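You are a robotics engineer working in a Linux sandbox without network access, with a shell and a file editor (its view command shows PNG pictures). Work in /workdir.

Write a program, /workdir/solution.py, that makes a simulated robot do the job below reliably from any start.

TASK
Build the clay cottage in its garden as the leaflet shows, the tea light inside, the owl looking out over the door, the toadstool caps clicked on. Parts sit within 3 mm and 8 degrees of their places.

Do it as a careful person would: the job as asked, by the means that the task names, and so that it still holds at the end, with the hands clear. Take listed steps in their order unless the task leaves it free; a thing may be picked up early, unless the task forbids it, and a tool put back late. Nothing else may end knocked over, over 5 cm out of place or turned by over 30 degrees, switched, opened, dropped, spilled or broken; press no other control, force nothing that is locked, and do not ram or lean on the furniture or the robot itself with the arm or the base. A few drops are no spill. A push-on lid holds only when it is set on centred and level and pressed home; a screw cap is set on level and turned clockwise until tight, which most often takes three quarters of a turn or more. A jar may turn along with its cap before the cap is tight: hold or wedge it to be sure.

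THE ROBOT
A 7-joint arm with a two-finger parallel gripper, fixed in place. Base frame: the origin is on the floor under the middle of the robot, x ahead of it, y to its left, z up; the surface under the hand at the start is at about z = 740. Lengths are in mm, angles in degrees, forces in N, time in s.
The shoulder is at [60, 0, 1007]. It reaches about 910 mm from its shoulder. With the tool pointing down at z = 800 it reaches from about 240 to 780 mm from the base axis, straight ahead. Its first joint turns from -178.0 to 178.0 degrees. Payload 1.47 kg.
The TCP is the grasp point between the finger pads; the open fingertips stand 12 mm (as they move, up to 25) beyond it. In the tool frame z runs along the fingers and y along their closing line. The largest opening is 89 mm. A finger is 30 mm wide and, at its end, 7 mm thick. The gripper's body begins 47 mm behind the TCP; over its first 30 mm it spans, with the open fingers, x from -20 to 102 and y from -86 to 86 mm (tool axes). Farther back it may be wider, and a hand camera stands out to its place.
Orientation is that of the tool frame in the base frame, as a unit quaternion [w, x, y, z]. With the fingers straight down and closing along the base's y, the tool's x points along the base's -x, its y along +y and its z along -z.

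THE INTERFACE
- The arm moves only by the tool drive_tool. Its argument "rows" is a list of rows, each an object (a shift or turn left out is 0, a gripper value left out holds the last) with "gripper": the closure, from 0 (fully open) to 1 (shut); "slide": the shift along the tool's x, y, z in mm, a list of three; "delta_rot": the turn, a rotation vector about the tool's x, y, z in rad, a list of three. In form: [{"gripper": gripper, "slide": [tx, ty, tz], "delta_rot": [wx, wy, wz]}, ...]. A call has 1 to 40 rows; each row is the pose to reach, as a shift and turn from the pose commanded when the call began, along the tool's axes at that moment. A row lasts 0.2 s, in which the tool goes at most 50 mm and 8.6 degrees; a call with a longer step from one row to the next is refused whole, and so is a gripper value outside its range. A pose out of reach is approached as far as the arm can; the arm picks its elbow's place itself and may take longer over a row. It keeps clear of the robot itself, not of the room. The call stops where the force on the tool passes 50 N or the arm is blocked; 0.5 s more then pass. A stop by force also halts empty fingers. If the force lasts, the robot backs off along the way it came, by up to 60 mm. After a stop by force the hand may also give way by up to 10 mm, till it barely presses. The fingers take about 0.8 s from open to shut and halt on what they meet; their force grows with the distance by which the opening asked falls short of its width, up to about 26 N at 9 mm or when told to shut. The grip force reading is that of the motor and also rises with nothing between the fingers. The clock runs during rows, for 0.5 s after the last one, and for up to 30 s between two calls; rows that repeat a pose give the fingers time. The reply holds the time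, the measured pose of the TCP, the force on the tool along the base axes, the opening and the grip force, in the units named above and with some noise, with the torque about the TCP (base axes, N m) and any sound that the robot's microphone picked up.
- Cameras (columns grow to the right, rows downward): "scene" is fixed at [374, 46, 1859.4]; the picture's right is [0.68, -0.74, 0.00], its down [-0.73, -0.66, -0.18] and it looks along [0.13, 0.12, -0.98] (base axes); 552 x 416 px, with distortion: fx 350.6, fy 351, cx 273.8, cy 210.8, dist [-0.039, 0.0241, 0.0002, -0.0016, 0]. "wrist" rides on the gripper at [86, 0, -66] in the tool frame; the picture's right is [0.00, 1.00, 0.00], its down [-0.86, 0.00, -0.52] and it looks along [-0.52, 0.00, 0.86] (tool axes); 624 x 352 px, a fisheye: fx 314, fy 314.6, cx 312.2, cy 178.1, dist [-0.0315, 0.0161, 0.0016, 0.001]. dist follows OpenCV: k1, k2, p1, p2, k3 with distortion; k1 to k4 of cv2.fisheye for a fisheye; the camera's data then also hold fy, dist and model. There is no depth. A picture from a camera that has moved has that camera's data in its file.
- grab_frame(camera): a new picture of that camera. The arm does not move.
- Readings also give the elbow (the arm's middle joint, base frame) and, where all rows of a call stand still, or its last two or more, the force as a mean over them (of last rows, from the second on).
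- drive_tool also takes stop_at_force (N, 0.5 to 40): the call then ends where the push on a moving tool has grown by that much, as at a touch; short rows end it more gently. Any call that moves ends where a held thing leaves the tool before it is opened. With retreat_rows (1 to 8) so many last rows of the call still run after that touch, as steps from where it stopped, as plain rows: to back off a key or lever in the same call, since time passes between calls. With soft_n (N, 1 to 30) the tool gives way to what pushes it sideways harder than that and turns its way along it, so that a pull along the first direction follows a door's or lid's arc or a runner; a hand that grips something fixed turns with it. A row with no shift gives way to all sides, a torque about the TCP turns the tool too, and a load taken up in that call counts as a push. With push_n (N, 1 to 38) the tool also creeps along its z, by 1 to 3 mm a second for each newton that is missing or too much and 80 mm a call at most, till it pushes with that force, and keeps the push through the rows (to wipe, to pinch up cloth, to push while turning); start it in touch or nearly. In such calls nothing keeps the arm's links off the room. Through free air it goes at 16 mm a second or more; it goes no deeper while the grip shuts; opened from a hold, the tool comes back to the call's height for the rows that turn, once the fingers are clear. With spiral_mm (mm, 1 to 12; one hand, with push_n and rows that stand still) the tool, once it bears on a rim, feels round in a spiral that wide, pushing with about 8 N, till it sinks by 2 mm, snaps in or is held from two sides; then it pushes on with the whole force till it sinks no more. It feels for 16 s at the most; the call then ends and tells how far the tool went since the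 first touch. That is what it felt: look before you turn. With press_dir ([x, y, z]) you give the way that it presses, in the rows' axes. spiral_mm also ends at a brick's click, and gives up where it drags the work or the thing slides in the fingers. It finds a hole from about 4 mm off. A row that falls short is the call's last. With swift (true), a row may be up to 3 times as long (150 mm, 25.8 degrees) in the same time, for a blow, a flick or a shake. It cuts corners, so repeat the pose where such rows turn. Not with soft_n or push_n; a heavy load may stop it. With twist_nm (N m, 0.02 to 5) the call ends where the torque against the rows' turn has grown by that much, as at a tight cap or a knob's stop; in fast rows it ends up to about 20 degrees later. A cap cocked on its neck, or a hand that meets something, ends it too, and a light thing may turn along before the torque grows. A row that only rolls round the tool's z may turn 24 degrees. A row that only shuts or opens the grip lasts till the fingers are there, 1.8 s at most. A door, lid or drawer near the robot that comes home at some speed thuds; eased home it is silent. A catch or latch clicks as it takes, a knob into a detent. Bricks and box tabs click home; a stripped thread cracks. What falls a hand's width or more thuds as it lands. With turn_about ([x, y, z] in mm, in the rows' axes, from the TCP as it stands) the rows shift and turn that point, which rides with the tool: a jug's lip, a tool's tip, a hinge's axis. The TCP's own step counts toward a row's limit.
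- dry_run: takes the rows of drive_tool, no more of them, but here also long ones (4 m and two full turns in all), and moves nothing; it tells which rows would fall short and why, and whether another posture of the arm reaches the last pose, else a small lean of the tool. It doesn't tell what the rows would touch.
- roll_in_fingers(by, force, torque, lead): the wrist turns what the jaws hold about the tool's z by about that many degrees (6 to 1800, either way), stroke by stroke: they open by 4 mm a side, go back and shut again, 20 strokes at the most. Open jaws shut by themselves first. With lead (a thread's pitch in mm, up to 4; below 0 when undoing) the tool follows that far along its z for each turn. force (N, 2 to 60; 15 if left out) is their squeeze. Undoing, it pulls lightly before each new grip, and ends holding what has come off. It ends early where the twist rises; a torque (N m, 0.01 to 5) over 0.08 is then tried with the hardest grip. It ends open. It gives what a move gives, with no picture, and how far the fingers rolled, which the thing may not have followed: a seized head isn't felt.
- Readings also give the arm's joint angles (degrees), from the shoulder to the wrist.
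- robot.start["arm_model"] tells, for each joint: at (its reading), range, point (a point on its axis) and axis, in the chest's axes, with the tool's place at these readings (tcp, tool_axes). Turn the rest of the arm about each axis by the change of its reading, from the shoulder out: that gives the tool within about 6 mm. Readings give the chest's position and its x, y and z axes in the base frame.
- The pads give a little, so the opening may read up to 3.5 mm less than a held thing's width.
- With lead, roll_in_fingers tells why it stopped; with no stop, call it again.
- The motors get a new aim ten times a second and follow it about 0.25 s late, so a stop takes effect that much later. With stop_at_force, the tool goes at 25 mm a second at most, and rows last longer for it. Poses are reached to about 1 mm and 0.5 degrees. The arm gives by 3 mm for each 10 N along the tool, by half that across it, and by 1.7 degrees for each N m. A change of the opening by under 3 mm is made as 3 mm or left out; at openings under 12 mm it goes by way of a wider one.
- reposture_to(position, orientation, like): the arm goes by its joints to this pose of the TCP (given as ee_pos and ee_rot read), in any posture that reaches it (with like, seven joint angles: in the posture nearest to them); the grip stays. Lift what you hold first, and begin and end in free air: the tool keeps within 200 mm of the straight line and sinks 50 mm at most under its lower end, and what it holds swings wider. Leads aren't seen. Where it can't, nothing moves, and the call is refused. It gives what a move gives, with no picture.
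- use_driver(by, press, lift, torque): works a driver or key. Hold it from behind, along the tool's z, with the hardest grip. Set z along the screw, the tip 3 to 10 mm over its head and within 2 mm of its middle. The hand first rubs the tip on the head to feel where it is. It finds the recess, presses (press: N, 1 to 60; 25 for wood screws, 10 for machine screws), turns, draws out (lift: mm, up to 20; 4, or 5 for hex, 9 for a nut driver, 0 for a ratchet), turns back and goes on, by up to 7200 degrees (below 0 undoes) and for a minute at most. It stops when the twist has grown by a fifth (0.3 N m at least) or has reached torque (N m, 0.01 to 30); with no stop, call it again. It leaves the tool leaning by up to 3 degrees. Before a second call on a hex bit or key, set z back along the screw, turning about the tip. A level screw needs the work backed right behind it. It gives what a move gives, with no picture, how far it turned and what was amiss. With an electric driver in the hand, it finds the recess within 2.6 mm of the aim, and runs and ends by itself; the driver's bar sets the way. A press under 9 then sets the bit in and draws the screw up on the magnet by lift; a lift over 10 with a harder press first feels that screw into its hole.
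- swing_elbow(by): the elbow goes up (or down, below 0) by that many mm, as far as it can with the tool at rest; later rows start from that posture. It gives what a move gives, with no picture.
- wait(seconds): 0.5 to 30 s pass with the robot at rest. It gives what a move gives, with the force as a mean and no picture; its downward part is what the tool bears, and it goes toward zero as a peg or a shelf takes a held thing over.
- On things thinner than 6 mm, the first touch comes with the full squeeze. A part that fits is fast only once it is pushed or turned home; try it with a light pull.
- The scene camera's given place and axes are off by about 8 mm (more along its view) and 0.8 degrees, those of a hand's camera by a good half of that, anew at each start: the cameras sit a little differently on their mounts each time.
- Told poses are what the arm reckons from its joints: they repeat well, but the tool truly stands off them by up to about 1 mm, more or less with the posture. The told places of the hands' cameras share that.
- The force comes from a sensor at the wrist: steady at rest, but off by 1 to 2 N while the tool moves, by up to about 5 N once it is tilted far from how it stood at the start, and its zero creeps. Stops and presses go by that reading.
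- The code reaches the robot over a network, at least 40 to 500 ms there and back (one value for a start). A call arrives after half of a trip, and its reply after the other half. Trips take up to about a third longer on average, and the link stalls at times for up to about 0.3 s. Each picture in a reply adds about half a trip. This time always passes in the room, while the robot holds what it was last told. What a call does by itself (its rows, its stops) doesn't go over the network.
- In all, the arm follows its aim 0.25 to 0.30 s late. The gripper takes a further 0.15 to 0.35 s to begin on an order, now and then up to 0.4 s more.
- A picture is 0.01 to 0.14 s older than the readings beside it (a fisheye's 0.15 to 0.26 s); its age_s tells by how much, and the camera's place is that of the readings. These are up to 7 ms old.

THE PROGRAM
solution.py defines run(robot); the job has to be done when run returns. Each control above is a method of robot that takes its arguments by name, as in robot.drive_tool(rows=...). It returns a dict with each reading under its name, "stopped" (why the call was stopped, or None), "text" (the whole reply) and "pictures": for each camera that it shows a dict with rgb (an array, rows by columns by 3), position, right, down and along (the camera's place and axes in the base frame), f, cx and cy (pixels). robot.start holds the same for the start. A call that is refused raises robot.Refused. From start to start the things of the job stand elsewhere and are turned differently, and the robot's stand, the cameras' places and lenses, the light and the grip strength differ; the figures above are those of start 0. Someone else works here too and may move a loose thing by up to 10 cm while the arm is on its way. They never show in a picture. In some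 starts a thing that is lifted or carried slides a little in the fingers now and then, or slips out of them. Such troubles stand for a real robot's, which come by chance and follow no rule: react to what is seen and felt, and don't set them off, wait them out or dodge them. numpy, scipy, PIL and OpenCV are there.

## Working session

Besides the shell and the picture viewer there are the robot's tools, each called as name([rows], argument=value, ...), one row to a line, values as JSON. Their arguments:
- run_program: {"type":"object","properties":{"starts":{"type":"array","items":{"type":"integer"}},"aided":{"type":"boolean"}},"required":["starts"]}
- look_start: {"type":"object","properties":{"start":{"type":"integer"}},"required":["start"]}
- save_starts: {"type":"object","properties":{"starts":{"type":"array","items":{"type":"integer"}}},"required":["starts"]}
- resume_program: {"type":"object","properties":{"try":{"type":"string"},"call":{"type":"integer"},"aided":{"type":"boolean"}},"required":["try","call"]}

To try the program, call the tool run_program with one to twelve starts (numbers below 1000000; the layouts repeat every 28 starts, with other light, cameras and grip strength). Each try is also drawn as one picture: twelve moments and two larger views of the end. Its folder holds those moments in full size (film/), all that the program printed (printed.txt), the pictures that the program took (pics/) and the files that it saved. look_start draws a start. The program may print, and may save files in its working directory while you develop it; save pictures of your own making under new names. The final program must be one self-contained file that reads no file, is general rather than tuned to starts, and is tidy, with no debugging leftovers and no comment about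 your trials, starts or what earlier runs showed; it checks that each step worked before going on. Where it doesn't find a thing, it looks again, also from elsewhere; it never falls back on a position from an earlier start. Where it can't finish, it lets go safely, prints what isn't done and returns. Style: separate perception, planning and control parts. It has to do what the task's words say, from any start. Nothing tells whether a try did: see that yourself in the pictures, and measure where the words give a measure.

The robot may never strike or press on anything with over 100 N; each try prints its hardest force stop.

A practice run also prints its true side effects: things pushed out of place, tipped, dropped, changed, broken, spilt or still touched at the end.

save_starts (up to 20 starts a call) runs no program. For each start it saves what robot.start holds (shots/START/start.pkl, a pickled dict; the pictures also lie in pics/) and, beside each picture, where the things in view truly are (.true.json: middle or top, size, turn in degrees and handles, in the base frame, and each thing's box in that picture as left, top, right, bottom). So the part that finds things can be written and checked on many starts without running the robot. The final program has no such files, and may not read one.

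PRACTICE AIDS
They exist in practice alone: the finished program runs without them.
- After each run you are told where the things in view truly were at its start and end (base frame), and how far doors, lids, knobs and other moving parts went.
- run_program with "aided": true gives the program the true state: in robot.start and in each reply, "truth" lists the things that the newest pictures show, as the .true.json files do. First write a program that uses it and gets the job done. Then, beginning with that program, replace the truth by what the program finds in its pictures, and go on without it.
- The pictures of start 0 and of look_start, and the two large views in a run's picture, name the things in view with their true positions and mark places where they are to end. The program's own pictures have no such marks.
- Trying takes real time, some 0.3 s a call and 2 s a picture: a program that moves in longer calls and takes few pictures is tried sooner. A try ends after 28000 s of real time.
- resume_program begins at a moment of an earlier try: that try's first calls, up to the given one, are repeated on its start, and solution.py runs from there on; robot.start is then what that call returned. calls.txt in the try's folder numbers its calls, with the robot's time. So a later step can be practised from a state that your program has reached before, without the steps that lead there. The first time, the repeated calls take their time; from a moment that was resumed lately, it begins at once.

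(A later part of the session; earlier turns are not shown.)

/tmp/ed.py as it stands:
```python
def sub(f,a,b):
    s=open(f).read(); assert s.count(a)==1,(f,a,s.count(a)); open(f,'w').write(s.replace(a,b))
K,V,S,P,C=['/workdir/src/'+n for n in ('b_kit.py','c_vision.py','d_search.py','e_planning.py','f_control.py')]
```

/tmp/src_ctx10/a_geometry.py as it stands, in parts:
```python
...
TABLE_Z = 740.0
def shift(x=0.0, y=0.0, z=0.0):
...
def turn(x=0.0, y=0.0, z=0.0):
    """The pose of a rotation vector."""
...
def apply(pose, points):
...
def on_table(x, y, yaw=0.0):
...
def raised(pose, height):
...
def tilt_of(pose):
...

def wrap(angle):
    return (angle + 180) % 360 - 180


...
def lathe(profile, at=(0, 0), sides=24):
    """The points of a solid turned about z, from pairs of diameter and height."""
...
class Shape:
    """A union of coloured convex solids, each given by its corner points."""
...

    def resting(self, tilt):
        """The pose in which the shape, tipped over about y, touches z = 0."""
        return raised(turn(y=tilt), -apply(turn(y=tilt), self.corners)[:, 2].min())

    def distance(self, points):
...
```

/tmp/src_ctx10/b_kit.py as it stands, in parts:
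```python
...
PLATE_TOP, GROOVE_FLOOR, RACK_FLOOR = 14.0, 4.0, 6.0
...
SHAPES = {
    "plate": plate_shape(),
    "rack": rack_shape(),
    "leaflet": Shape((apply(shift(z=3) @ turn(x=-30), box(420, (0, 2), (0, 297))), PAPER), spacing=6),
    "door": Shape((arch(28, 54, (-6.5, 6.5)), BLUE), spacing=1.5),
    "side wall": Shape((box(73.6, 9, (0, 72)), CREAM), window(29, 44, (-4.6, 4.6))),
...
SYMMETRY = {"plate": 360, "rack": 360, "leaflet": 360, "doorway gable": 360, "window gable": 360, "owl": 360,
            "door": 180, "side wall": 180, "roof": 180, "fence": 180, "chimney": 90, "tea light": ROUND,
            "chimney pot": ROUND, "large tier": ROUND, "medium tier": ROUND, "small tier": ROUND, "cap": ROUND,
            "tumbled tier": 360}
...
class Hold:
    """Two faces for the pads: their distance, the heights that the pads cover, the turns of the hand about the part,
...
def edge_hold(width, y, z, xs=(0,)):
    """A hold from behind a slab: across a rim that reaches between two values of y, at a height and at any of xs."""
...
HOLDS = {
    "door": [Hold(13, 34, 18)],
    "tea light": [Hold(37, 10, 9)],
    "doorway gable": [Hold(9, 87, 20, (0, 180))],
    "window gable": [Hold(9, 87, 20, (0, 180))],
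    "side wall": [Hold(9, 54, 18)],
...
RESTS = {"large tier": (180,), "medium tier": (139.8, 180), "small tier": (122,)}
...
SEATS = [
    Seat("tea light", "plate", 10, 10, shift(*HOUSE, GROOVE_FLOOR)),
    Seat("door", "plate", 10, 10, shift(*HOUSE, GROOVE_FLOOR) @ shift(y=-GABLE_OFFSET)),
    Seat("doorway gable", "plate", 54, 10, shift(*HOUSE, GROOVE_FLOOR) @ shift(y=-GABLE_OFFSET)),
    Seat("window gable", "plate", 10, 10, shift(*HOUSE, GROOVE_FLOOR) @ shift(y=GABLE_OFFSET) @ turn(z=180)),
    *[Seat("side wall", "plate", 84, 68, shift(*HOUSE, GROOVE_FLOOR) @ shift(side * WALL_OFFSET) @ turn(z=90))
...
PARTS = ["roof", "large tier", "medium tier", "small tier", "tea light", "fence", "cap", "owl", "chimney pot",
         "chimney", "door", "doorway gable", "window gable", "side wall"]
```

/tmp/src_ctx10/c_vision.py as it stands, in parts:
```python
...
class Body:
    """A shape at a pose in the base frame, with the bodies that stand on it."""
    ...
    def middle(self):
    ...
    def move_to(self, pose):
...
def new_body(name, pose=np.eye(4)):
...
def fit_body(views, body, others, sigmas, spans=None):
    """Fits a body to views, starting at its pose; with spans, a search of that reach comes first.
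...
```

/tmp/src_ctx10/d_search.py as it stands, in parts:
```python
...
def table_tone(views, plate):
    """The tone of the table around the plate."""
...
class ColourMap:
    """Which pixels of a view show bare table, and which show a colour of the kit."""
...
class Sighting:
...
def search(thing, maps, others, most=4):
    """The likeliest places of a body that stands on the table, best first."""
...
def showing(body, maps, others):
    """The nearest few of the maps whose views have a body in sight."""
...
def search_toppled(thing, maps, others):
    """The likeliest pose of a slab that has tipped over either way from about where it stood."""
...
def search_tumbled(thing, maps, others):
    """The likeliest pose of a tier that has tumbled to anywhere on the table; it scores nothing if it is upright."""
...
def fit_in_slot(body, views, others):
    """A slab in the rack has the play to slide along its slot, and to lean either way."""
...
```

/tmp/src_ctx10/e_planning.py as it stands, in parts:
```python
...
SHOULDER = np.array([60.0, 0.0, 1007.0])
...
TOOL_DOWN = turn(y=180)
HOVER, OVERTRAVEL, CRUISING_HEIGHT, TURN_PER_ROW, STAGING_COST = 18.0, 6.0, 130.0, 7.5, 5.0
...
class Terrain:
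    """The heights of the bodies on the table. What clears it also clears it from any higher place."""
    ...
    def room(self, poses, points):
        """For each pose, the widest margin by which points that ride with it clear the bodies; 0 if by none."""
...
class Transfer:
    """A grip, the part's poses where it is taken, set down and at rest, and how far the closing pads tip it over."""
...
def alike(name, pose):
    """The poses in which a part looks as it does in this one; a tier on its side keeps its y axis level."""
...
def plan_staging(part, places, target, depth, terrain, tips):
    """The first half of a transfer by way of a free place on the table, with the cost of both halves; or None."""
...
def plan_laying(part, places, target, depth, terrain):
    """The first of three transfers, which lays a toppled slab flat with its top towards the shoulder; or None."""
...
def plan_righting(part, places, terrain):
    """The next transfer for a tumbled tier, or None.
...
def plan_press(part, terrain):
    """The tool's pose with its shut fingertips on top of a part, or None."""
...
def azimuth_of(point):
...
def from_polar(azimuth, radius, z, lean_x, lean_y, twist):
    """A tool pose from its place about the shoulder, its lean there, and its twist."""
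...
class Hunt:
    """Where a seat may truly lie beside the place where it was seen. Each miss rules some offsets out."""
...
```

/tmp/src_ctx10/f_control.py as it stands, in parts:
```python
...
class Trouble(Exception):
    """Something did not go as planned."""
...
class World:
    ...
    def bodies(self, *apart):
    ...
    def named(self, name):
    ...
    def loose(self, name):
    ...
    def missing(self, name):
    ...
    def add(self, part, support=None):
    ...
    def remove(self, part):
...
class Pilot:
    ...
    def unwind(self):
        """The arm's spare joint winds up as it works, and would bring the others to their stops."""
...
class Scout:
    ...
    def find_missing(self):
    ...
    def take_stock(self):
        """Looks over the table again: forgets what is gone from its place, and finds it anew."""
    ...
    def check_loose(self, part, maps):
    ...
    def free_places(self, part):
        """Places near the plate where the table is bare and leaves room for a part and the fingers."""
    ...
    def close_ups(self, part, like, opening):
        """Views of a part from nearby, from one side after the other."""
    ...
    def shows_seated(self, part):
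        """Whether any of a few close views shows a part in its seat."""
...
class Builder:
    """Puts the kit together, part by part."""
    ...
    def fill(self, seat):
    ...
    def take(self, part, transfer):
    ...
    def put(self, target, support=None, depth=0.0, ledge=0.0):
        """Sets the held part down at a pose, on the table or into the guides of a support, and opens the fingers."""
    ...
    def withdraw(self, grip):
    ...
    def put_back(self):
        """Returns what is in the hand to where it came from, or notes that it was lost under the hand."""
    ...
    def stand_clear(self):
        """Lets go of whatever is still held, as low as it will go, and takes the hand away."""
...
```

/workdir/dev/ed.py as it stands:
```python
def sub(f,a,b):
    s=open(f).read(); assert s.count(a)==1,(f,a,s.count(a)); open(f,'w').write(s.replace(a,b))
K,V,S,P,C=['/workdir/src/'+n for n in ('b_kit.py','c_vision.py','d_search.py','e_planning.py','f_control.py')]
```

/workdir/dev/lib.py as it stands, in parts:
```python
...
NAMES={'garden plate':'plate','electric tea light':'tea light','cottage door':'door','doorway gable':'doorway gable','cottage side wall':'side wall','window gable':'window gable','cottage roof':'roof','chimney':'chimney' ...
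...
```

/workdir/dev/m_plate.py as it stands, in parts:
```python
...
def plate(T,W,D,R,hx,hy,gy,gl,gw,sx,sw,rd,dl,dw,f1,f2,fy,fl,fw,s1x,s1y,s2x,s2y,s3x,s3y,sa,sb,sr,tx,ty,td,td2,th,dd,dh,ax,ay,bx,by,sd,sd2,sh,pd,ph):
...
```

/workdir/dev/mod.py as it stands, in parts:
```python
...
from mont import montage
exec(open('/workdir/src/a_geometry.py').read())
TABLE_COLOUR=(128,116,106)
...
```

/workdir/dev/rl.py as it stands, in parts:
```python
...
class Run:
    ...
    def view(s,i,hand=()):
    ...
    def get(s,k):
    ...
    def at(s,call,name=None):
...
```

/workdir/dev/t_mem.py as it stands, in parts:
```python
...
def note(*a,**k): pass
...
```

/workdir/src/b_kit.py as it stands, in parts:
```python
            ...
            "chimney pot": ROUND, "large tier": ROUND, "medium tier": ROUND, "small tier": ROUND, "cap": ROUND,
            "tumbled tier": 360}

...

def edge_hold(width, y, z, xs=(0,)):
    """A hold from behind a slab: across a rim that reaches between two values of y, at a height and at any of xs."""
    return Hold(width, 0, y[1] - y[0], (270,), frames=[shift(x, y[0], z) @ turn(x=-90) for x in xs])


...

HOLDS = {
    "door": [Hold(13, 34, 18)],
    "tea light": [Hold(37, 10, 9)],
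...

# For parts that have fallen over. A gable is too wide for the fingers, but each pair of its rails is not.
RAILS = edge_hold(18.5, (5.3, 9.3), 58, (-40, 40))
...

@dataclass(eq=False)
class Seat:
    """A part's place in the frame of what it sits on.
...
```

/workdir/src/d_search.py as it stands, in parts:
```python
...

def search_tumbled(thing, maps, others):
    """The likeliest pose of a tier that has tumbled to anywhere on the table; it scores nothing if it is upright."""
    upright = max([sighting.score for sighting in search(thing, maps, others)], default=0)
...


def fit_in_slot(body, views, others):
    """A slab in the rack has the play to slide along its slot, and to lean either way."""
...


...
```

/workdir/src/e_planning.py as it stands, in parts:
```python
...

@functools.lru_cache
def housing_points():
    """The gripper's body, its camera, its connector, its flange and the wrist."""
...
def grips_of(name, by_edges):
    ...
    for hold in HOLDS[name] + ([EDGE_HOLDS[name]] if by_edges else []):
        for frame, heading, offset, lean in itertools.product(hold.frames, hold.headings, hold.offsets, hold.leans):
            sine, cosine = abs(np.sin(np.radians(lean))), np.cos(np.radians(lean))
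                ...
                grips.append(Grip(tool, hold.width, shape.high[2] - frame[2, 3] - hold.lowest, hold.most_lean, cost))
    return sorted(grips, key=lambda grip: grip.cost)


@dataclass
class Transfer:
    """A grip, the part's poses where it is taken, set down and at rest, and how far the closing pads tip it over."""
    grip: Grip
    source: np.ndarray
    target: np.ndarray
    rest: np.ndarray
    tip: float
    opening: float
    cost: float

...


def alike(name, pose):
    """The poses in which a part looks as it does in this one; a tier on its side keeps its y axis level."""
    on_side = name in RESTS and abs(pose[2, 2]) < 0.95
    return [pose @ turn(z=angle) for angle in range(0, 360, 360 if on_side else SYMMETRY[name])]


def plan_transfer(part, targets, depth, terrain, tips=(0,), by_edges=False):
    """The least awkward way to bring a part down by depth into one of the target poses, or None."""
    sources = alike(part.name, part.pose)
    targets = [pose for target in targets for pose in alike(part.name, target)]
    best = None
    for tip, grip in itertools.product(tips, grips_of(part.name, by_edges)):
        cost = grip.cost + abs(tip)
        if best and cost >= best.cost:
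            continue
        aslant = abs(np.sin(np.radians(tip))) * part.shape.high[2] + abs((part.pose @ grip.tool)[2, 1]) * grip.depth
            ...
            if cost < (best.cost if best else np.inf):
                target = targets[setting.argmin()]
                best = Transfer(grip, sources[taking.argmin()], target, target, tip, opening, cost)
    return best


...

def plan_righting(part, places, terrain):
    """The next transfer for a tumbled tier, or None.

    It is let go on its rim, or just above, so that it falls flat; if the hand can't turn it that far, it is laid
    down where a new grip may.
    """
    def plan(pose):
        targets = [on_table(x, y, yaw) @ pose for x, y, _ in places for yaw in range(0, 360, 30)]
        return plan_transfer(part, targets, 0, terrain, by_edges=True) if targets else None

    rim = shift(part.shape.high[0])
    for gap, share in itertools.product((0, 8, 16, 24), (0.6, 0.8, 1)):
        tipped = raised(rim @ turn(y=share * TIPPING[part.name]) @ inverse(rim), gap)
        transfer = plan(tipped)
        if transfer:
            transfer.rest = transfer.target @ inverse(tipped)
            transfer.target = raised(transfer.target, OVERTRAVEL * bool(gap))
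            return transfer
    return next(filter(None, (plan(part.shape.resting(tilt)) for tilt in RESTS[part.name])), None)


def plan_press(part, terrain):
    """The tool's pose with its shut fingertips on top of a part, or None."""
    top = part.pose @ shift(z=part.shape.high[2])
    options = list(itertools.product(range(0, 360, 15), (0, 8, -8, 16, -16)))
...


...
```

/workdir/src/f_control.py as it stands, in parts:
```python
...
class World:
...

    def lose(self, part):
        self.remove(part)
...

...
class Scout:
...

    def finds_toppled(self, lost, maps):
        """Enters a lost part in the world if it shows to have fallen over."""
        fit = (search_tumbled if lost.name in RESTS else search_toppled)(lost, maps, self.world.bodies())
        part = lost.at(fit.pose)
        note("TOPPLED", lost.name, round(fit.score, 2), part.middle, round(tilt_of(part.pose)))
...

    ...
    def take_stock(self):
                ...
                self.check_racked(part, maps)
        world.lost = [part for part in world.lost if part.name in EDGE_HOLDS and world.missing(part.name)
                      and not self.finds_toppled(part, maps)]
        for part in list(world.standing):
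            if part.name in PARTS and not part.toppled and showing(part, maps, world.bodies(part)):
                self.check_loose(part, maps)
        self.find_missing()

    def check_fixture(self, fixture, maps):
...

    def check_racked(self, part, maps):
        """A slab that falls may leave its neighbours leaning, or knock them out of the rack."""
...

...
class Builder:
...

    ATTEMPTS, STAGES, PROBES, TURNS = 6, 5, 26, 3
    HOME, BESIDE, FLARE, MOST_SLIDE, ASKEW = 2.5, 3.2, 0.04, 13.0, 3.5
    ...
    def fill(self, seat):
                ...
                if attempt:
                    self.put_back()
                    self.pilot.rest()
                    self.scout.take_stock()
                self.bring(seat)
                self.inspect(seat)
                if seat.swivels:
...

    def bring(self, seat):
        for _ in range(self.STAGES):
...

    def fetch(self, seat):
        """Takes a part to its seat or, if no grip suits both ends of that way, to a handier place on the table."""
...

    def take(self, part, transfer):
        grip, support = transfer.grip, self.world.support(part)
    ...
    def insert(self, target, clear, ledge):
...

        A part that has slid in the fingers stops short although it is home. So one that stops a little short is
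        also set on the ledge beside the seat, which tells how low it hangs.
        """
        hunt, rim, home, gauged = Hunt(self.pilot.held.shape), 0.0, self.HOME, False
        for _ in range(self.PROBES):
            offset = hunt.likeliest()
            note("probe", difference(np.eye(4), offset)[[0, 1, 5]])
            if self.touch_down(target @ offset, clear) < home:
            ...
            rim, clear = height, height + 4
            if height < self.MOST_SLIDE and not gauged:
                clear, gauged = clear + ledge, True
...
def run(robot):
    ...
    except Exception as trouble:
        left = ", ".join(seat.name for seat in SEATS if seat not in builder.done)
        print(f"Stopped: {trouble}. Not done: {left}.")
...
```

```bash
cd /workdir && cat > /tmp/e1.py <<'E'
exec(open('/workdir/dev/ed.py').read())
A='/workdir/src/a_geometry.py'
sub(A,'''def wrap(angle):''','''def roll_of(pose):
    """The turn about z that comes before a tilt about y."""
    return np.degrees(np.arctan2(pose[2, 1], -pose[2, 0]))


def wrap(angle):''')
sub(A,'''    def resting(self, tilt):
        """The pose in which the shape, tipped over about y, touches z = 0."""
        return raised(turn(y=tilt), -apply(turn(y=tilt), self.corners)[:, 2].min())
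''','''    def resting(self, tilt, roll):
        """The pose in which the shape, turned about z and then tipped over about y, touches z = 0."""
        pose = turn(y=tilt) @ turn(z=roll)
        return raised(pose, -apply(pose, self.corners)[:, 2].min())
''')
sub(K,'"tumbled tier": 360}','"tumbled part": 360}')
s=open(K).read()
a=s.index('def edge_hold('); b=s.index('HOLDS = {\n    "door"')
s=s[:a]+'''def edge_hold(width, y, spots, headings=(270,), cost=0.0):
    """A hold from behind a slab: across a rim that reaches between two values of y, at any of some pairs of x and z."""
    return Hold(width, 0, y[1] - y[0], headings, cost, frames=[shift(x, y[0], z) @ turn(x=-90) for x, z in spots])


@dataclass
class Tumble:
    """How a small part may lie after a fall: at any of some tilts and rolls. It is then taken across a width, at a
    height on its axis. From tilts up to tipping it falls back on its foot."""
    tilts: tuple
    width: float
    height: float
    tipping: float
    rolls: tuple = (0,)

    def holds(self, tilt, roll):
        """The hand leans towards the part's top, at best by half of a quarter turn."""
        return [Hold(self.width, -5, 10, (0, 180), abs(lean - 44) / 16, (0, 5, -5, 10, -10), 2, (0,),
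                     [turn(z=-roll) @ shift(z=self.height) @ turn(y=lean - tilt)], 66) for lean in range(0, 65, 4)]


'''+s[b:]
a=s.index('# For parts that have fallen over.'); b=s.index('@dataclass(eq=False)\nclass Seat')
s=s[:a]+'''# For slabs that have fallen over. A gable is too wide for the fingers, but each pair of its rails is not.
RAILS = edge_hold(18.5, (5.3, 9.3), [(-40, 58), (40, 58)])
EDGE_HOLDS = {
    "door": [edge_hold(28, (-5, 6.5), [(0, 41)]), edge_hold(28, (-5, 6.5), [(0, 27), (0, 12)], (90, 270), 2),
             edge_hold(54, (-5, 6.5), [(0, 27)], (0, 180), 3)],
    "side wall": [edge_hold(73.6, (-3, 4.5), [(0, 54)]), edge_hold(73.6, (-3, 4.5), [(0, 36), (0, 18)], (90, 270), 2),
                  edge_hold(72, (-3, 4.5), [(0, 36), (-22, 36), (22, 36)], (0, 180), 2)],
    "doorway gable": [RAILS],
    "window gable": [RAILS],
}

TUMBLES = {
    "tea light": Tumble((90,), 37, 13, 45),
    "owl": Tumble((97,), 23, 22, 20, (0, 90, 180, 270)),
    "chimney": Tumble((86,), 26, 25, 22),
    "chimney pot": Tumble((90,), 16, 9, 30),
    "large tier": Tumble((180,), 54, 4.5, 68),
    "medium tier": Tumble((139.8, 180), 44, 4.5, 62),
    "small tier": Tumble((122,), 32, 4.5, 48),
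    "cap": Tumble((180,), 30, 4.5, 55),
    "fence": Tumble((98,), 62, 6, 18, (90,)),
}


'''+s[b:]
open(K,'w').write(s)

s=open(S).read()
a=s.index('def search_tumbled('); b=s.index('def fit_in_slot(')
s=s[:a]+'''def search_tumbled(name, maps, others):
    """The likeliest sighting of a part that has fallen to anywhere on the table, upright or not."""
    part, tumble = new_body(name), TUMBLES[name]
    sightings = [Sighting(part, 0.0)] + search(part, maps, others)
    for rest in itertools.starmap(part.shape.resting, itertools.product(tumble.tilts, tumble.rolls)):
        lying = Body("tumbled part", Shape(*[(apply(rest, points), colour) for points, colour in part.shape.solids]), rest)
        sightings += [Sighting(part.at(found.body.pose @ rest), found.score) for found in search(lying, maps, others, 2)]
    return max(sightings, key=lambda sighting: sighting.score)


'''+s[b:]
open(S,'w').write(s)

s=open(P).read()
a=s.index('@functools.lru_cache\ndef grips_of('); b=s.index('        for frame, heading, offset, lean in')
s=s[:a]+'''def grips_for(shape, holds):
    """The fingers come from above, or lean about their closing line with a corner of the pad leading."""
    grips = []
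    for hold in holds:
'''+s[b:]
s=s.replace('''    return sorted(grips, key=lambda grip: grip.cost)

''','''    return sorted(grips, key=lambda grip: grip.cost)


@functools.lru_cache
def grips_of(name, by_edges):
    return grips_for(SHAPES[name], HOLDS[name] + (EDGE_HOLDS[name] if by_edges else []))

''')
s=s.replace('''    """A grip, the part's poses where it is taken, set down and at rest, and how far the closing pads tip it over."""''','''    """A grip, the part's poses where it is taken and where it is set down, and how far the closing pads tip it over."""''').replace("    rest: np.ndarray\n","")
a=s.index('def alike('); b=s.index('        cost = grip.cost + abs(tip)')
s=s[:a]+'''def alike(name, pose):
    """The poses in which a part looks as it does in this one."""
    return [pose @ turn(z=angle) for angle in range(0, 360, SYMMETRY[name])]


def plan_transfer(part, targets, depth, terrain, tips=(0,), by_edges=False):
    """The least awkward way to bring a part down by depth into one of the target poses, or None."""
    return choose_transfer(part, grips_of(part.name, by_edges), alike(part.name, part.pose),
                           [pose for target in targets for pose in alike(part.name, target)], depth, terrain, tips)


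def choose_transfer(part, grips, sources, targets, depth, terrain, tips=(0,)):
    best = None
    for tip, grip in itertools.product(tips, grips):
'''+s[b:]
s=s.replace('''                target = targets[setting.argmin()]
                best = Transfer(grip, sources[taking.argmin()], target, target, tip, opening, cost)''','''                best = Transfer(grip, sources[taking.argmin()], targets[setting.argmin()], tip, opening, cost)''')
a=s.index('def plan_righting('); b=s.index('def plan_press(')
s=s[:a]+'''def plan_righting(part, places, terrain):
    """The next transfer for a tumbled part, or None.

    It is let go on its foot or its rim, or just above, so that it comes to stand. If the hand can't turn it that far,
    it is laid down with its top towards the shoulder, where a new grip may.
    """
    tumble, tilt = TUMBLES[part.name], tilt_of(part.pose)
    roll, sources = (roll_of(part.pose), [part.pose]) if tilt < 165 else (0, alike(part.name, part.pose))
    grips = grips_for(part.shape, tumble.holds(tilt, roll))

    def plan(new_tilt, gap, turns):
        pose = raised(part.shape.resting(new_tilt, roll), gap)
        targets = [on_table(*place[:2], azimuth_of(place) + angle) @ pose for place in places for angle in turns]
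        return choose_transfer(part, grips, sources, targets, 0, terrain) if targets else None

    for gap, share in itertools.product((0, 4, 8, 16, 24), (0, 0.3, 0.6, 0.8, 1)):
        transfer = plan(share * tumble.tipping, gap, range(0, 360, 30))
        if transfer:
            transfer.target = raised(transfer.target, OVERTRAVEL * bool(gap))
            return transfer
    return next(filter(None, (plan(rest, 0, (150, 180, 210)) for rest in tumble.tilts)), None)


'''+s[b:]
open(P,'w').write(s)

sub(C,'''    def finds_toppled(self, lost, maps):
        """Enters a lost part in the world if it shows to have fallen over."""
        fit = (search_tumbled if lost.name in RESTS else search_toppled)(lost, maps, self.world.bodies())
''','''    def finds_fallen(self, lost, maps):
        """Enters a lost part in the world if it is found, however it lies."""
        if lost.name in TUMBLES:
            sighting = search_tumbled(lost.name, maps, self.world.bodies())
            note("TUMBLED", lost.name, round(sighting.score, 2), sighting.body.middle, round(tilt_of(sighting.body.pose)))
            return sighting.score > self.LIKELY and self.finds_near(sighting.body)
        return lost.name in EDGE_HOLDS and self.finds_toppled(lost, maps)

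    def finds_near(self, guess):
        """Enters a small part in the world as close views show it to lie, at about where it is guessed to be."""
        self.world.add(guess)
        try:
            maps = self.camera.maps(self.close_ups(guess, TOOL_DOWN, 0))
        finally:
            self.world.remove(guess)
        sighting = search_tumbled(guess.name, maps, self.world.bodies())
        note("NEAR", guess.name, round(sighting.score, 2), sighting.body.middle, round(tilt_of(sighting.body.pose)))
        if sighting.score > self.FOUND:
            self.world.add(sighting.body)
        return sighting.score > self.FOUND

    def finds_toppled(self, lost, maps):
        fit = search_toppled(lost, maps, self.world.bodies())
''')
sub(C,'''        world.lost = [part for part in world.lost if part.name in EDGE_HOLDS and world.missing(part.name)
                      and not self.finds_toppled(part, maps)]
        for part in list(world.standing):
            if part.name in PARTS and not part.toppled and showing(part, maps, world.bodies(part)):
                self.check_loose(part, maps)
        self.find_missing()
''','''        self.recover(EDGE_HOLDS, maps)
        for part in list(world.standing):
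            if part.name in PARTS and not part.toppled and showing(part, maps, world.bodies(part)):
                self.check_loose(part, maps)
        self.recover(TUMBLES, maps)
        self.find_missing()
        for seat, part in list(world.seated.items()):
            if not part.riders and showing(part, maps, world.bodies(part)):
                self.check_seated(seat, maps)

    def recover(self, names, maps):
        """Looks for the lost parts of some kinds."""
        self.world.lost = [part for part in self.world.lost if self.world.missing(part.name)
                           and not (part.name in names and self.finds_fallen(part, maps))]
''')
sub(C,'''    def check_racked(self, part, maps):''','''    def check_seated(self, seat, maps):
        """A part counts as knocked out of its seat if it can't be made out there, and is found elsewhere."""
        part, others = self.world.seated[seat], self.world.bodies(self.world.seated[seat])
        fit = fit_body([m.view for m in showing(part, maps, others)], part, others, (1, 1, 0.3, 0.5, 0.5, 0.5))
        note("seated", part.name, round(fit.score, 2))
        if fit.score < self.SEEN and not self.shows_seated(part):
            self.world.remove(self.world.seated.pop(seat))
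            if not self.finds_fallen(part, maps):
                self.world.seat(seat, part)

    def check_racked(self, part, maps):''')
sub(C,'''    def lose(self, part):''','''    def seat(self, seat, part):
        self.add(part, self.named(seat.host))
        self.seated[seat] = part

    def lose(self, part):''')
sub(C,'''                    self.put_back()
                    self.pilot.rest()
                    self.scout.take_stock()
                self.bring(seat)
''','''                    self.start_over(seat)
                self.bring(seat)
''')
sub(C,'''    def bring(self, seat):''','''    def start_over(self, seat):
        """Empties the hand, looks at everything anew, and puts back what has left its seat."""
        self.put_back()
        self.pilot.rest()
        for part in self.world.loose(seat.name):
            if part.name in TUMBLES:
                self.world.lose(part)
        self.scout.take_stock()
        for earlier in self.done:
            if earlier not in self.world.seated:
                self.fill(earlier)

    def bring(self, seat):''')
s=open(C).read()
a=s.index('    def fetch(self, seat):'); b=s.index('    def take(self, part, transfer):')
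s=s[:a]+'''    def ways_for(self, part, seat):
        """The transfers that would bring a part nearer to a seat, each with what it ends on; None for the table."""
        host, terrain = self.world.named(seat.host), self.world.terrain(part)
        if part.toppled and part.name in TUMBLES:
            yield plan_righting(part, self.scout.free_places(part), terrain), None
            return
        target, tips = host.pose @ seat.pose, (0, 3, -3, 6, -6) if self.world.support(part) else (0,)
        direct = plan_transfer(part, [target], seat.depth, terrain, tips)
        yield direct, host
        if not direct or direct.cost > 2 * STAGING_COST:
            places = self.scout.free_places(part)
            staged = plan_staging(part, places, target, seat.depth, terrain, tips)
            yield staged or part.toppled and plan_laying(part, places, target, seat.depth, terrain), None

    def fetch(self, seat):
        """Takes a part to its seat or, if no grip suits both ends of that way, to a handier place on the table."""
        parts = self.world.loose(seat.name)
        plans = [(transfer, part, support) for part in parts for transfer, support in self.ways_for(part, seat) if transfer]
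        if not plans:
            raise Trouble("there is no way to grip it" if parts else "it is not to be seen")
        transfer, part, support = min(plans, key=lambda plan: plan[0].cost)
        note("==", part.name, round(transfer.cost, 1), "w", transfer.grip.width, "lean", round(180 - tilt_of(transfer.grip.tool)),
             "tip", transfer.tip, "STAGING" * (support is None), [p[0] and round(float(p[0].cost), 1) for p in plans],
             round(tilt_of(transfer.target)), round(apply(transfer.target, part.shape.corners)[:, 2].min() - 740))
        tumbled = part.toppled and part.name in TUMBLES
        self.pilot.unwind()
        self.take(part, transfer)
        if support:
            self.put(transfer.target, support, seat.depth, seat.ledge)
            part.move_to(support.pose @ seat.pose)
            self.world.seated[seat] = part
        else:
            self.put(transfer.target)
        self.withdraw(transfer.grip)
        if tumbled:
            self.world.lose(part)
            if not self.scout.finds_near(part):
                raise Trouble("it has not stayed where it was set down")

'''+s[b:]
open(C,'w').write(s)
sub(C,'''        A part that has slid in the fingers stops short although it is home. So one that stops a little short is
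        also set on the ledge beside the seat, which tells how low it hangs.
        """
        hunt, rim, home, gauged = Hunt(self.pilot.held.shape), 0.0, self.HOME, False
        for _ in range(self.PROBES):''','''        A part that has slid in the fingers stops short although it is home. So one that stops a little short is
        also set on the ledge beside the seat, which tells how low it hangs. That comes late where it may just stand
        on the rim: a gable that is lifted while it is off its place can draw the door out of its groove.
        """
        hunt, rim, home, gauged = Hunt(self.pilot.held.shape), 0.0, self.HOME, False
        below_rim = min(ledge, PLATE_TOP - GROOVE_FLOOR) - 1.5
        for probe in range(self.PROBES):''')
sub(C,'''            if height < self.MOST_SLIDE and not gauged:''','''            if height < self.MOST_SLIDE and not gauged and (landing[2, 3] < below_rim or probe >= self.PATIENCE):''')
sub(C,'ATTEMPTS, STAGES, PROBES, TURNS = 6, 5, 26, 3','ATTEMPTS, STAGES, PROBES, PATIENCE, TURNS = 6, 5, 26, 12, 3')
sub(C,'''        left = ", ".join(seat.name for seat in SEATS if seat not in builder.done)''','''        left = ", ".join(seat.name for seat in SEATS if seat not in builder.done or seat not in builder.world.seated)''')
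E
python3 /tmp/e1.py && sh dev/mk.sh && grep -n "RESTS\|TIPPING\|band_hold\|\.rest\b" src/*.py | grep -v "pilot.rest\|self.rest()"
cat > dev/t_tumble.py <<'E'
exec(open('/workdir/dev/rl.py').read())
def tname(n): return 'cap' if 'cap' in n else NAMES.get(n,n)
for run in sys.argv[1:]:
    R=Run(run); f=[f for f in R.fits if len(f['others'])>3][-1]
    B=[Body(n,SHAPES[n],P) for n,P in f['others']+[(f['name'],f['fit'])] if n not in ('owl','chimney','chimney pot','fence','cap','tea light','roof')]
    views=[R.view(i) for i in range(len(R.views)-10,len(R.views))]; plate=[b for b in B if b.name=='plate'][0]
    tab=table_tone(views,plate); maps=[ColourMap(v,tab) for v in views]
    T={(t['name'],tuple(t['centre'])):t for p in R.views[-10:] for t in p['truth']}
    B+=[search(new_body('roof'),maps,B)[0].body]
    for name in ('tea light','fence','fence','cap','cap','owl','chimney pot','chimney'):
        t0=time.time(); s=search_tumbled(name,maps,B); up=search(new_body(name),maps,B)
        tr=[t for t in T.values() if tname(t['name'])==name]
        tr=min(tr,key=lambda t:np.linalg.norm(np.array(t['centre'])-s.body.middle)) if tr else None
        print(run[-3:],name,round(s.score,2),'up',round(up[0].score,2) if up else None,s.body.middle.round(),round(tilt_of(s.body.pose)),'truth',tr and (np.round(tr['centre']-s.body.middle).tolist(),tr['tilt']),'%.0fs'%(time.time()-t0))
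        B.append(s.body)
    pickle.dump([(b.name,b.pose) for b in B],open(f'/tmp/tumbled_{run[-3:]}.pkl','wb'))
E
python3 dev/t_tumble.py 061_start182 061_start183 061_start184
```

```text
182 tea light 0.72 up 0.72 [380. -86. 758.] 0 truth ([-1.0, -1.0, -0.0], 0) 5s
182 fence 0.67 up 0.67 [ 385. -195.  761.] 0 truth ([-1.0, -1.0, -2.0], 0) 13s
182 fence 0.67 up 0.67 [ 323. -114.  761.] 0 truth ([-1.0, -1.0, -2.0], 0) 17s
182 cap 0.79 up 0.79 [ 364. -343.  749.] 0 truth ([-1.0, -1.0, 0.0], 0) 3s
182 cap 0.76 up 0.76 [ 283. -363.  749.] 0 truth ([80.0, 19.0, 0.0], 0) 2s
182 owl 0.71 up 0.35 [ 572. -362.  751.] 97 truth ([-3.0, -0.0, 0.0], 97) 46s
182 chimney pot 0.81 up 0.81 [ 285. -180.  748.] 0 truth ([-1.0, -1.0, -0.0], 0) 3s
182 chimney 0.62 up 0.35 [ 623. -365.  753.] 86 truth ([-1.0, -1.0, -1.0], 86) 7s
183 tea light 0.62 up 0.62 [345. 133. 758.] 0 truth ([1.0, -0.0, -0.0], 0) 6s
183 fence 0.65 up 0.65 [606.  18. 761.] 0 truth ([1.0, -0.0, -2.0], 0) 14s
183 fence 0.62 up 0.22 [416.  67. 746.] 98 truth ([-0.0, 1.0, 0.0], 98) 14s
183 cap 0.86 up 0.53 [553. 157. 749.] 180 truth None 4s
183 cap 0.49 up 0.38 [313. 306. 749.] 180 truth None 3s
183 owl 0.73 up 0.36 [605. 325. 752.] 97 truth ([-1.0, 0.0, -1.0], 97) 45s
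183 chimney pot 0.83 up 0.83 [642.  66. 748.] 0 truth ([1.0, -1.0, -0.0], 0) 3s
183 chimney 0.62 up 0.35 [779. 115. 752.] 86 truth ([0.0, -1.0, -0.0], 86) 5s
184 tea light 0.73 up 0.32 [618. -25. 758.] 90 truth ([-0.0, -0.0, 1.0], 90) 6s
184 fence 0.63 up 0.63 [808.  30. 761.] 0 truth ([1.0, -0.0, -2.0], 0) 14s
184 fence 0.51 up 0.46 [ 581. -169.  746.] 98 truth ([0.0, 2.0, 0.0], 98) 14s
184 cap 0.77 up 0.77 [ 863. -204.  749.] 0 truth None 3s
184 cap 0.73 up 0.49 [575. 316. 749.] 180 truth None 2s
184 owl 0.68 up 0.4 [ 572. -102.  751.] 97 truth ([-0.0, -2.0, -1.0], 97) 50s
184 chimney pot 0.83 up 0.65 [376. 105. 748.] 90 truth ([-0.0, 0.0, -0.0], 90) 4s
184 chimney 0.62 up 0.43 [552.  66. 753.] 86 truth ([1.0, -0.0, -1.0], 86) 6s
```

```bash
cd /workdir && cat > dev/t_right.py <<'E'
exec(open('/workdir/dev/rl.py').read())
def places_for(part,plate,T):
    az=azimuth_of(plate.middle)
    places=np.array([from_polar(az+s,r,TABLE_Z,0,0,0)[:3,3] for s in range(-75,76,5) for r in range(380,621,30)])
    disc=lathe([(sh*min(part.shape.radius+35,85),0) for sh in (0.4,0.8,1.2,1.6,2)])
    places=places[T.room([shift(*p) for p in places],disc+(0,0,1))>=12]
    return places[np.argsort(np.linalg.norm(places-part.middle,axis=1))][:6]
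def chain(part,plate,T):
    out=[]; t=time.time()
    for k in range(4):
        tr=plan_righting(part,places_for(part,plate,T),T)
        if not tr: out.append('NONE'); break
        tl=tilt_of(tr.target); gap=apply(tr.target,part.shape.corners)[:,2].min()-740
        out.append('%d(%d>%d c%.0f gap %.0f)'%(round(tl),180-tilt_of(tr.source@tr.grip.tool),180-tilt_of(tr.target@tr.grip.tool),tr.cost,max(gap-6,0))); part=part.at(tr.target)
        if tl<=TUMBLES[part.name].tipping+.1: break
    return ' '.join(out)+' %.0fs'%(time.time()-t)
if __name__=='__main__' and sys.argv[1:]:
  for run in sys.argv[1:]:
    B=[Body(n,SHAPES[n],P) for n,P in pickle.load(open(f'/tmp/tumbled_{run}.pkl','rb'))]; plate=[b for b in B if b.name=='plate'][0]
    for part in B:
        if part.name in TUMBLES and part.toppled:
            print(run,part.name,round(tilt_of(part.pose)),'r',round(np.hypot(*(part.middle-SHOULDER)[:2])),chain(part,plate,Terrain([b for b in B if b is not part])),flush=True)
E
python3 dev/t_right.py 182 183 184
```

```text
182 owl 97 r 627 16(15>64 c3 gap 0) 2s
182 chimney 86 r 671 0(20>65 c15 gap 0) 0s
183 fence 98 r 362 18(16>63 c3 gap 4) 5s
183 cap 180 r 517 180(44>44 c1 gap 0) 180(43>43 c1 gap 0) 180(43>43 c1 gap 0) 180(43>43 c1 gap 0) 111s
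183 cap 180 r 397 180(32>32 c1 gap 0) 180(43>43 c1 gap 0) 180(43>43 c1 gap 0) 180(43>43 c1 gap 0) 116s
183 owl 97 r 635 16(16>64 c8 gap 0) 2s
183 chimney 86 r 728 0(32>54 c1 gap 0) 0s
184 tea light 90 r 559 27(27>34 c2 gap 0) 2s
184 fence 98 r 548 18(63>15 c4 gap 4) 4s
184 cap 180 r 604 180(44>44 c1 gap 0) 180(44>44 c1 gap 0) 180(44>44 c1 gap 0) 180(44>44 c1 gap 0) 97s
184 owl 97 r 522 6(55>34 c5 gap 0) 2s
184 chimney pot 90 r 333 24(4>61 c7 gap 0) 1s
184 chimney 86 r 497 0(32>53 c1 gap 0) 0s
```

```bash
cd /workdir && python3 - <<'E'
exec(open('/workdir/dev/ed.py').read())
sub(K,'"cap": Tumble((180,), 30, 4.5, 55),','"cap": Tumble((88, 180), 30, 4.5, 55),')
E
cat > dev/j_right.py <<'E'
def job(b):
    def truth(tag,name):
        o=b.camera.robot.grab_frame(camera="wrist"); note(tag,[(t['centre'],t.get('tilt'),t['yaw']) for t in o['truth'] if name.split()[-1] in t['name'] and ('pot' in t['name'])==('pot' in name)])
    td=Builder.touch_down; wd=Builder.withdraw; cur=[None]
    def touch(self,*a):
        truth('   HOVER',cur[0]); return td(self,*a)
    def withdraw(self,*a): wd(self,*a); truth('   LEFT',cur[0])
    Builder.touch_down=touch; Builder.withdraw=withdraw
    for x in b.world.bodies():
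        if x.name in TUMBLES and 'tier' not in x.name: b.world.lose(x)
    b.pilot.rest(); b.scout.take_stock()
    loose=b.world.loose
    for name in NAMES:
        cur[0]=name; seat=[s for s in SEATS if s.name==name][0]
        for k in range(4):
            T=[p for p in loose(name) if p.toppled]
            if not T: break
            b.world.loose=lambda n: T if n==name and T[0] in b.world.standing and not b.load and T[0].toppled else loose(n)
            try: b.fetch(seat)
            except Trouble as t:
                note("TROUBLE",t); b.world.loose=loose; b.start_over(seat)
            b.world.loose=loose
    b.stand_clear()
E
(echo "NAMES=['tea light','owl','chimney','chimney pot','fence','cap']"; cat dev/j_right.py) > /tmp/j1.py; python3 dev/restore.py 061_start184 196 /tmp/j1.py
```

```text
(no output)
```

resume_program(try="061_start184", call=196, aided=true)

```text
start 184: the program ran to its end; ended at 1840 s after 480 calls; force stops 0; side effects: none; picture: runs/062_start184/film.png
truly, at the start (base frame, mm): garden plate middle [413.0, 231.0, 780.0], turned -37.0 degrees; electric tea light middle [681.0, -53.0, 758.0], turned -61.0 degrees; cottage door middle [192.0, 346.0, 773.0], turned -34.0 degrees; doorway gable middle [279.0, 478.0, 802.0], turned -34.0 degrees; cottage side wall middle [220.0, 389.0, 782.0], turned -34.0 degrees; window gable middle [308.0, 521.0, 802.0], turned -34.0 degrees; cottage side wall middle [249.0, 432.0, 782.0], turned -34.0 degrees; cottage roof middle [683.0, 118.0, 783.0], turned -156.0 degrees; chimney middle [475.0, 24.0, 759.0], turned 143.0 degrees; chimney pot middle [337.0, 91.0, 748.0], turned 151.0 degrees; little owl middle [593.0, -34.0, 759.0], turned -11.0 degrees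; large fir tier middle [348.0, 608.0, 750.0], turned 129.0 degrees; medium fir tier middle [419.0, 508.0, 750.0], turned -179.0 degrees; small fir tier middle [232.0, 621.0, 757.0], turned 2.0 degrees; picket fence middle [800.0, 35.0, 759.0], turned -119.0 degrees; picket fence middle [628.0, -153.0, 759.0], turned 160.0 degrees
truly, at the end (base frame, mm): garden plate middle [413.0, 231.0, 780.0], turned -37.0 degrees; electric tea light middle [115.0, 434.0, 758.0], turned 26.0 degrees; cottage door middle [192.0, 346.0, 773.0], turned -34.0 degrees; doorway gable middle [279.0, 478.0, 802.0], turned -34.0 degrees; cottage side wall middle [220.0, 389.0, 782.0], turned -34.0 degrees; window gable middle [308.0, 521.0, 802.0], turned -34.0 degrees; cottage side wall middle [249.0, 432.0, 782.0], turned -34.0 degrees; cottage roof middle [701.0, 59.0, 783.0], turned -157.0 degrees; chimney middle [122.0, 527.0, 759.0], turned 173.0 degrees; chimney pot middle [467.0, 383.0, 748.0], turned -108.0 degrees; little owl middle [586.0, -63.0, 759.0], turned 85.0 degrees; large fir tier middle [348.0, 608.0, 750.0], turned 129.0 degrees; medium fir tier middle [419.0, 508.0, 750.0], turned -179.0 degrees; small fir tier middle [232.0, 621.0, 757.0], turned 2.0 degrees; picket fence middle [809.0, 30.0, 759.0], turned -125.0 degrees; picket fence middle [668.0, -126.0, 759.0], turned 109.0 degrees
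```

```bash
cd /workdir && grep -v "stock\|racked\|  fit" runs/062*/notes.txt | cut -c1-170
```

```text
[23] TUMBLED owl 0.7 [ 572.08 -101.83  751.  ] 97
[33] NEAR owl 0.52 [ 572.25 -101.72  750.65] 97
[33] TUMBLED chimney 0.62 [552.54  66.67 752.61] 86
[44] NEAR chimney 0.5 [552.59  66.66 752.64] 86
[44] TUMBLED chimney pot 0.85 [376.09 104.97 748.01] 90
[55] NEAR chimney pot 0.63 [376.2  105.12 748.23] 90
[55] TUMBLED fence 0.65 [ 581.18 -168.45  745.89] 98
[66] NEAR fence 0.66 [ 581.09 -168.56  745.81] 98
[66] TUMBLED fence 0.62 [808.48  30.18 761.16] 0
[77] NEAR fence 0.39 [802.01  20.23 761.19] 0
[77] TUMBLED cap 0.87 [575.3  316.83 748.8 ] 180
[89] NEAR cap 0.84 [575.47 316.55 748.83] 180
[89] TUMBLED cap 0.79 [ 863.02 -204.59  748.82] 0
[100] NEAR cap 0.74 [ 862.71 -204.56  749.21] 0
[100] TUMBLED tea light 0.72 [618.31 -24.23 758.48] 90
[111] NEAR tea light 0.63 [618.38 -24.34 758.76] 90
[111] roof [0.87] [700.77  59.85]
[111] fence [0.62, 0.26, 0.12, 0.07, 0.05, 0.0] [808.49  30.17]
[111] == tea light 2.4 w 37 lean 62 tip 0 STAGING [2.4] 27 0
[123] measure tea light 0.63 [-0.53 -0.1   0.06 -0.01  0.58  2.72]
[129] gripped 36.4 37 [ 0.14 -0.22 -0.32  0.04  0.23  0.03]
[134]    HOVER [([111.0, 428.0, 781.0], 26, 23.0)]
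[136] lower 3.0 [-0.45  0.27 -0.04  0.03 -0.12 -0.04] 
[139]    LEFT [([115.0, 434.0, 758.0], 0, 26.0)]
[147] NEAR tea light 0.72 [115.25 434.29 758.12] 0
[147] == owl 2.8 w 23 lean 65 tip 0 STAGING [2.8] 0 0
[158] measure owl 0.63 [ 0.12  0.59  0.06  0.92  2.12 -8.99]
[162] TROUBLE the fingers met something on their way down
[185] TUMBLED owl 0.68 [ 572.17 -101.95  750.94] 97
[194] NEAR owl 0.54 [ 572.46 -101.96  750.7 ] 97
[194] == owl 2.8 w 23 lean 33 tip 0 STAGING [2.8] 0 0
[206] measure owl 0.65 [ 0.11  0.45  0.26  1.06  1.23 -9.  ]
[211] gripped 23.2 23 [-0.1  -0.01  0.03  0.02 -0.1   0.16]
[216]    HOVER [([586.0, -62.0, 777.0], 1, 85.0)]
[218] lower 3.0 [-0.51  0.33  0.7  -0.05  0.1  -0.05] 
[221]    LEFT [([586.0, -63.0, 759.0], 0, 85.0)]
[230] NEAR owl 0.7 [586.28 -62.5  760.85] 0
[230] == chimney 0.9 w 26 lean 54 tip 0 STAGING [0.9] 0 0
[242] measure chimney 0.76 [-0.   -0.08 -0.06 -0.18 -0.05 -0.08]
[247] gripped 25.9 26 [ 0.08 -0.1  -0.08 -0.24 -0.18 -0.05]
[252]    HOVER [([122.0, 526.0, 777.0], 1, 173.0)]
[254] lower 3.0 [ 0.03  0.2   0.14 -0.14  0.06 -0.15] 
[257]    LEFT [([122.0, 527.0, 759.0], 0, 173.0)]
[269] NEAR chimney 0.52 [122.11 526.86 759.53] 0
[269] == chimney pot 6.8 w 16 lean 86 tip 0 STAGING [6.8] 24 0
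[280] measure chimney pot 0.74 [-0.17  0.07 -0.02 -0.12  1.45 -0.26]
[285] gripped 16.0 16 [-0.06  0.13  0.13  0.05 -0.02  0.04]
[290]    HOVER [([471.0, 386.0, 769.0], 158, -107.0)]
[292] lower 3.0 [-0.02  0.29 -0.64 -0.26 -0.27 -0.04] 
[295]    LEFT [([467.0, 383.0, 748.0], 180, -108.0)]
[305] NEAR chimney pot 0.67 [466.98 383.07 748.11] 0
[305] == fence 2.8 w 62 lean 34 tip 0 STAGING [2.8] 18 10
[316] measure fence 0.04 [ 2.13  4.07 -3.72  1.48 -0.21 -1.32]
[316] TROUBLE the fence is not where it was
[339] TUMBLED fence 0.75 [ 661.77 -176.71  745.76] 98
[349] NEAR fence 0.75 [809.16  30.42 761.1 ] 0
[349] TUMBLED fence 0.75 [ 661.77 -176.71  745.76] 98
[359] NEAR fence 0.72 [ 661.66 -176.95  745.88] 98
[359] == fence 2.8 w 62 lean 34 tip 0 STAGING [2.8] 18 10
[371] measure fence 0.76 [ 0.06 -0.49 -0.08 -0.28 -0.13 -0.1 ]
[376] gripped 61.9 62 [-0.22  0.1  -0.33  0.04 -0.18  0.01]
[381]    HOVER [([809.0, 30.0, 759.0], 0, -125.0), ([661.0, -129.0, 789.0], 18, 108.0)]
[383] lower 3.0 [-0.17 -1.76 -5.97  0.08 -0.04  0.13] 
[386]    LEFT [([809.0, 30.0, 759.0], 0, -125.0), ([668.0, -126.0, 759.0], 0, 109.0)]
[395] NEAR fence 0.67 [ 667.81 -126.02  761.4 ] 0
[395] == cap 3.6 w 30 lean 116 tip 0 STAGING [3.6] 88 0
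[407] measure cap 0.92 [-0.07  0.08  0.51 -0.32  0.31  2.  ]
[412] gripped 29.2 30 [ 0.08  0.38  0.38  0.28 -0.11  0.06]
[417]    HOVER []
[419] lower 3.0 [ 0.07  0.32 -0.2  -0.32 -0.08 -0.01] 
[422]    LEFT []
[432] NEAR cap 0.41 [599.65 163.24 748.76] 180
[432] TROUBLE it has not stayed where it was set down
[455] TUMBLED cap 0.78 [ 862.95 -205.    748.8 ] 0
[465] NEAR cap 0.77 [ 862.88 -204.75  749.22] 0
[465] TUMBLED cap 0.75 [602.64 151.43 748.82] 180
[477] NEAR cap 0.42 [599.04 154.06 748.78] 180
[477] cap [0.68] [604.56 153.76]
[480] cpu 308 s
```

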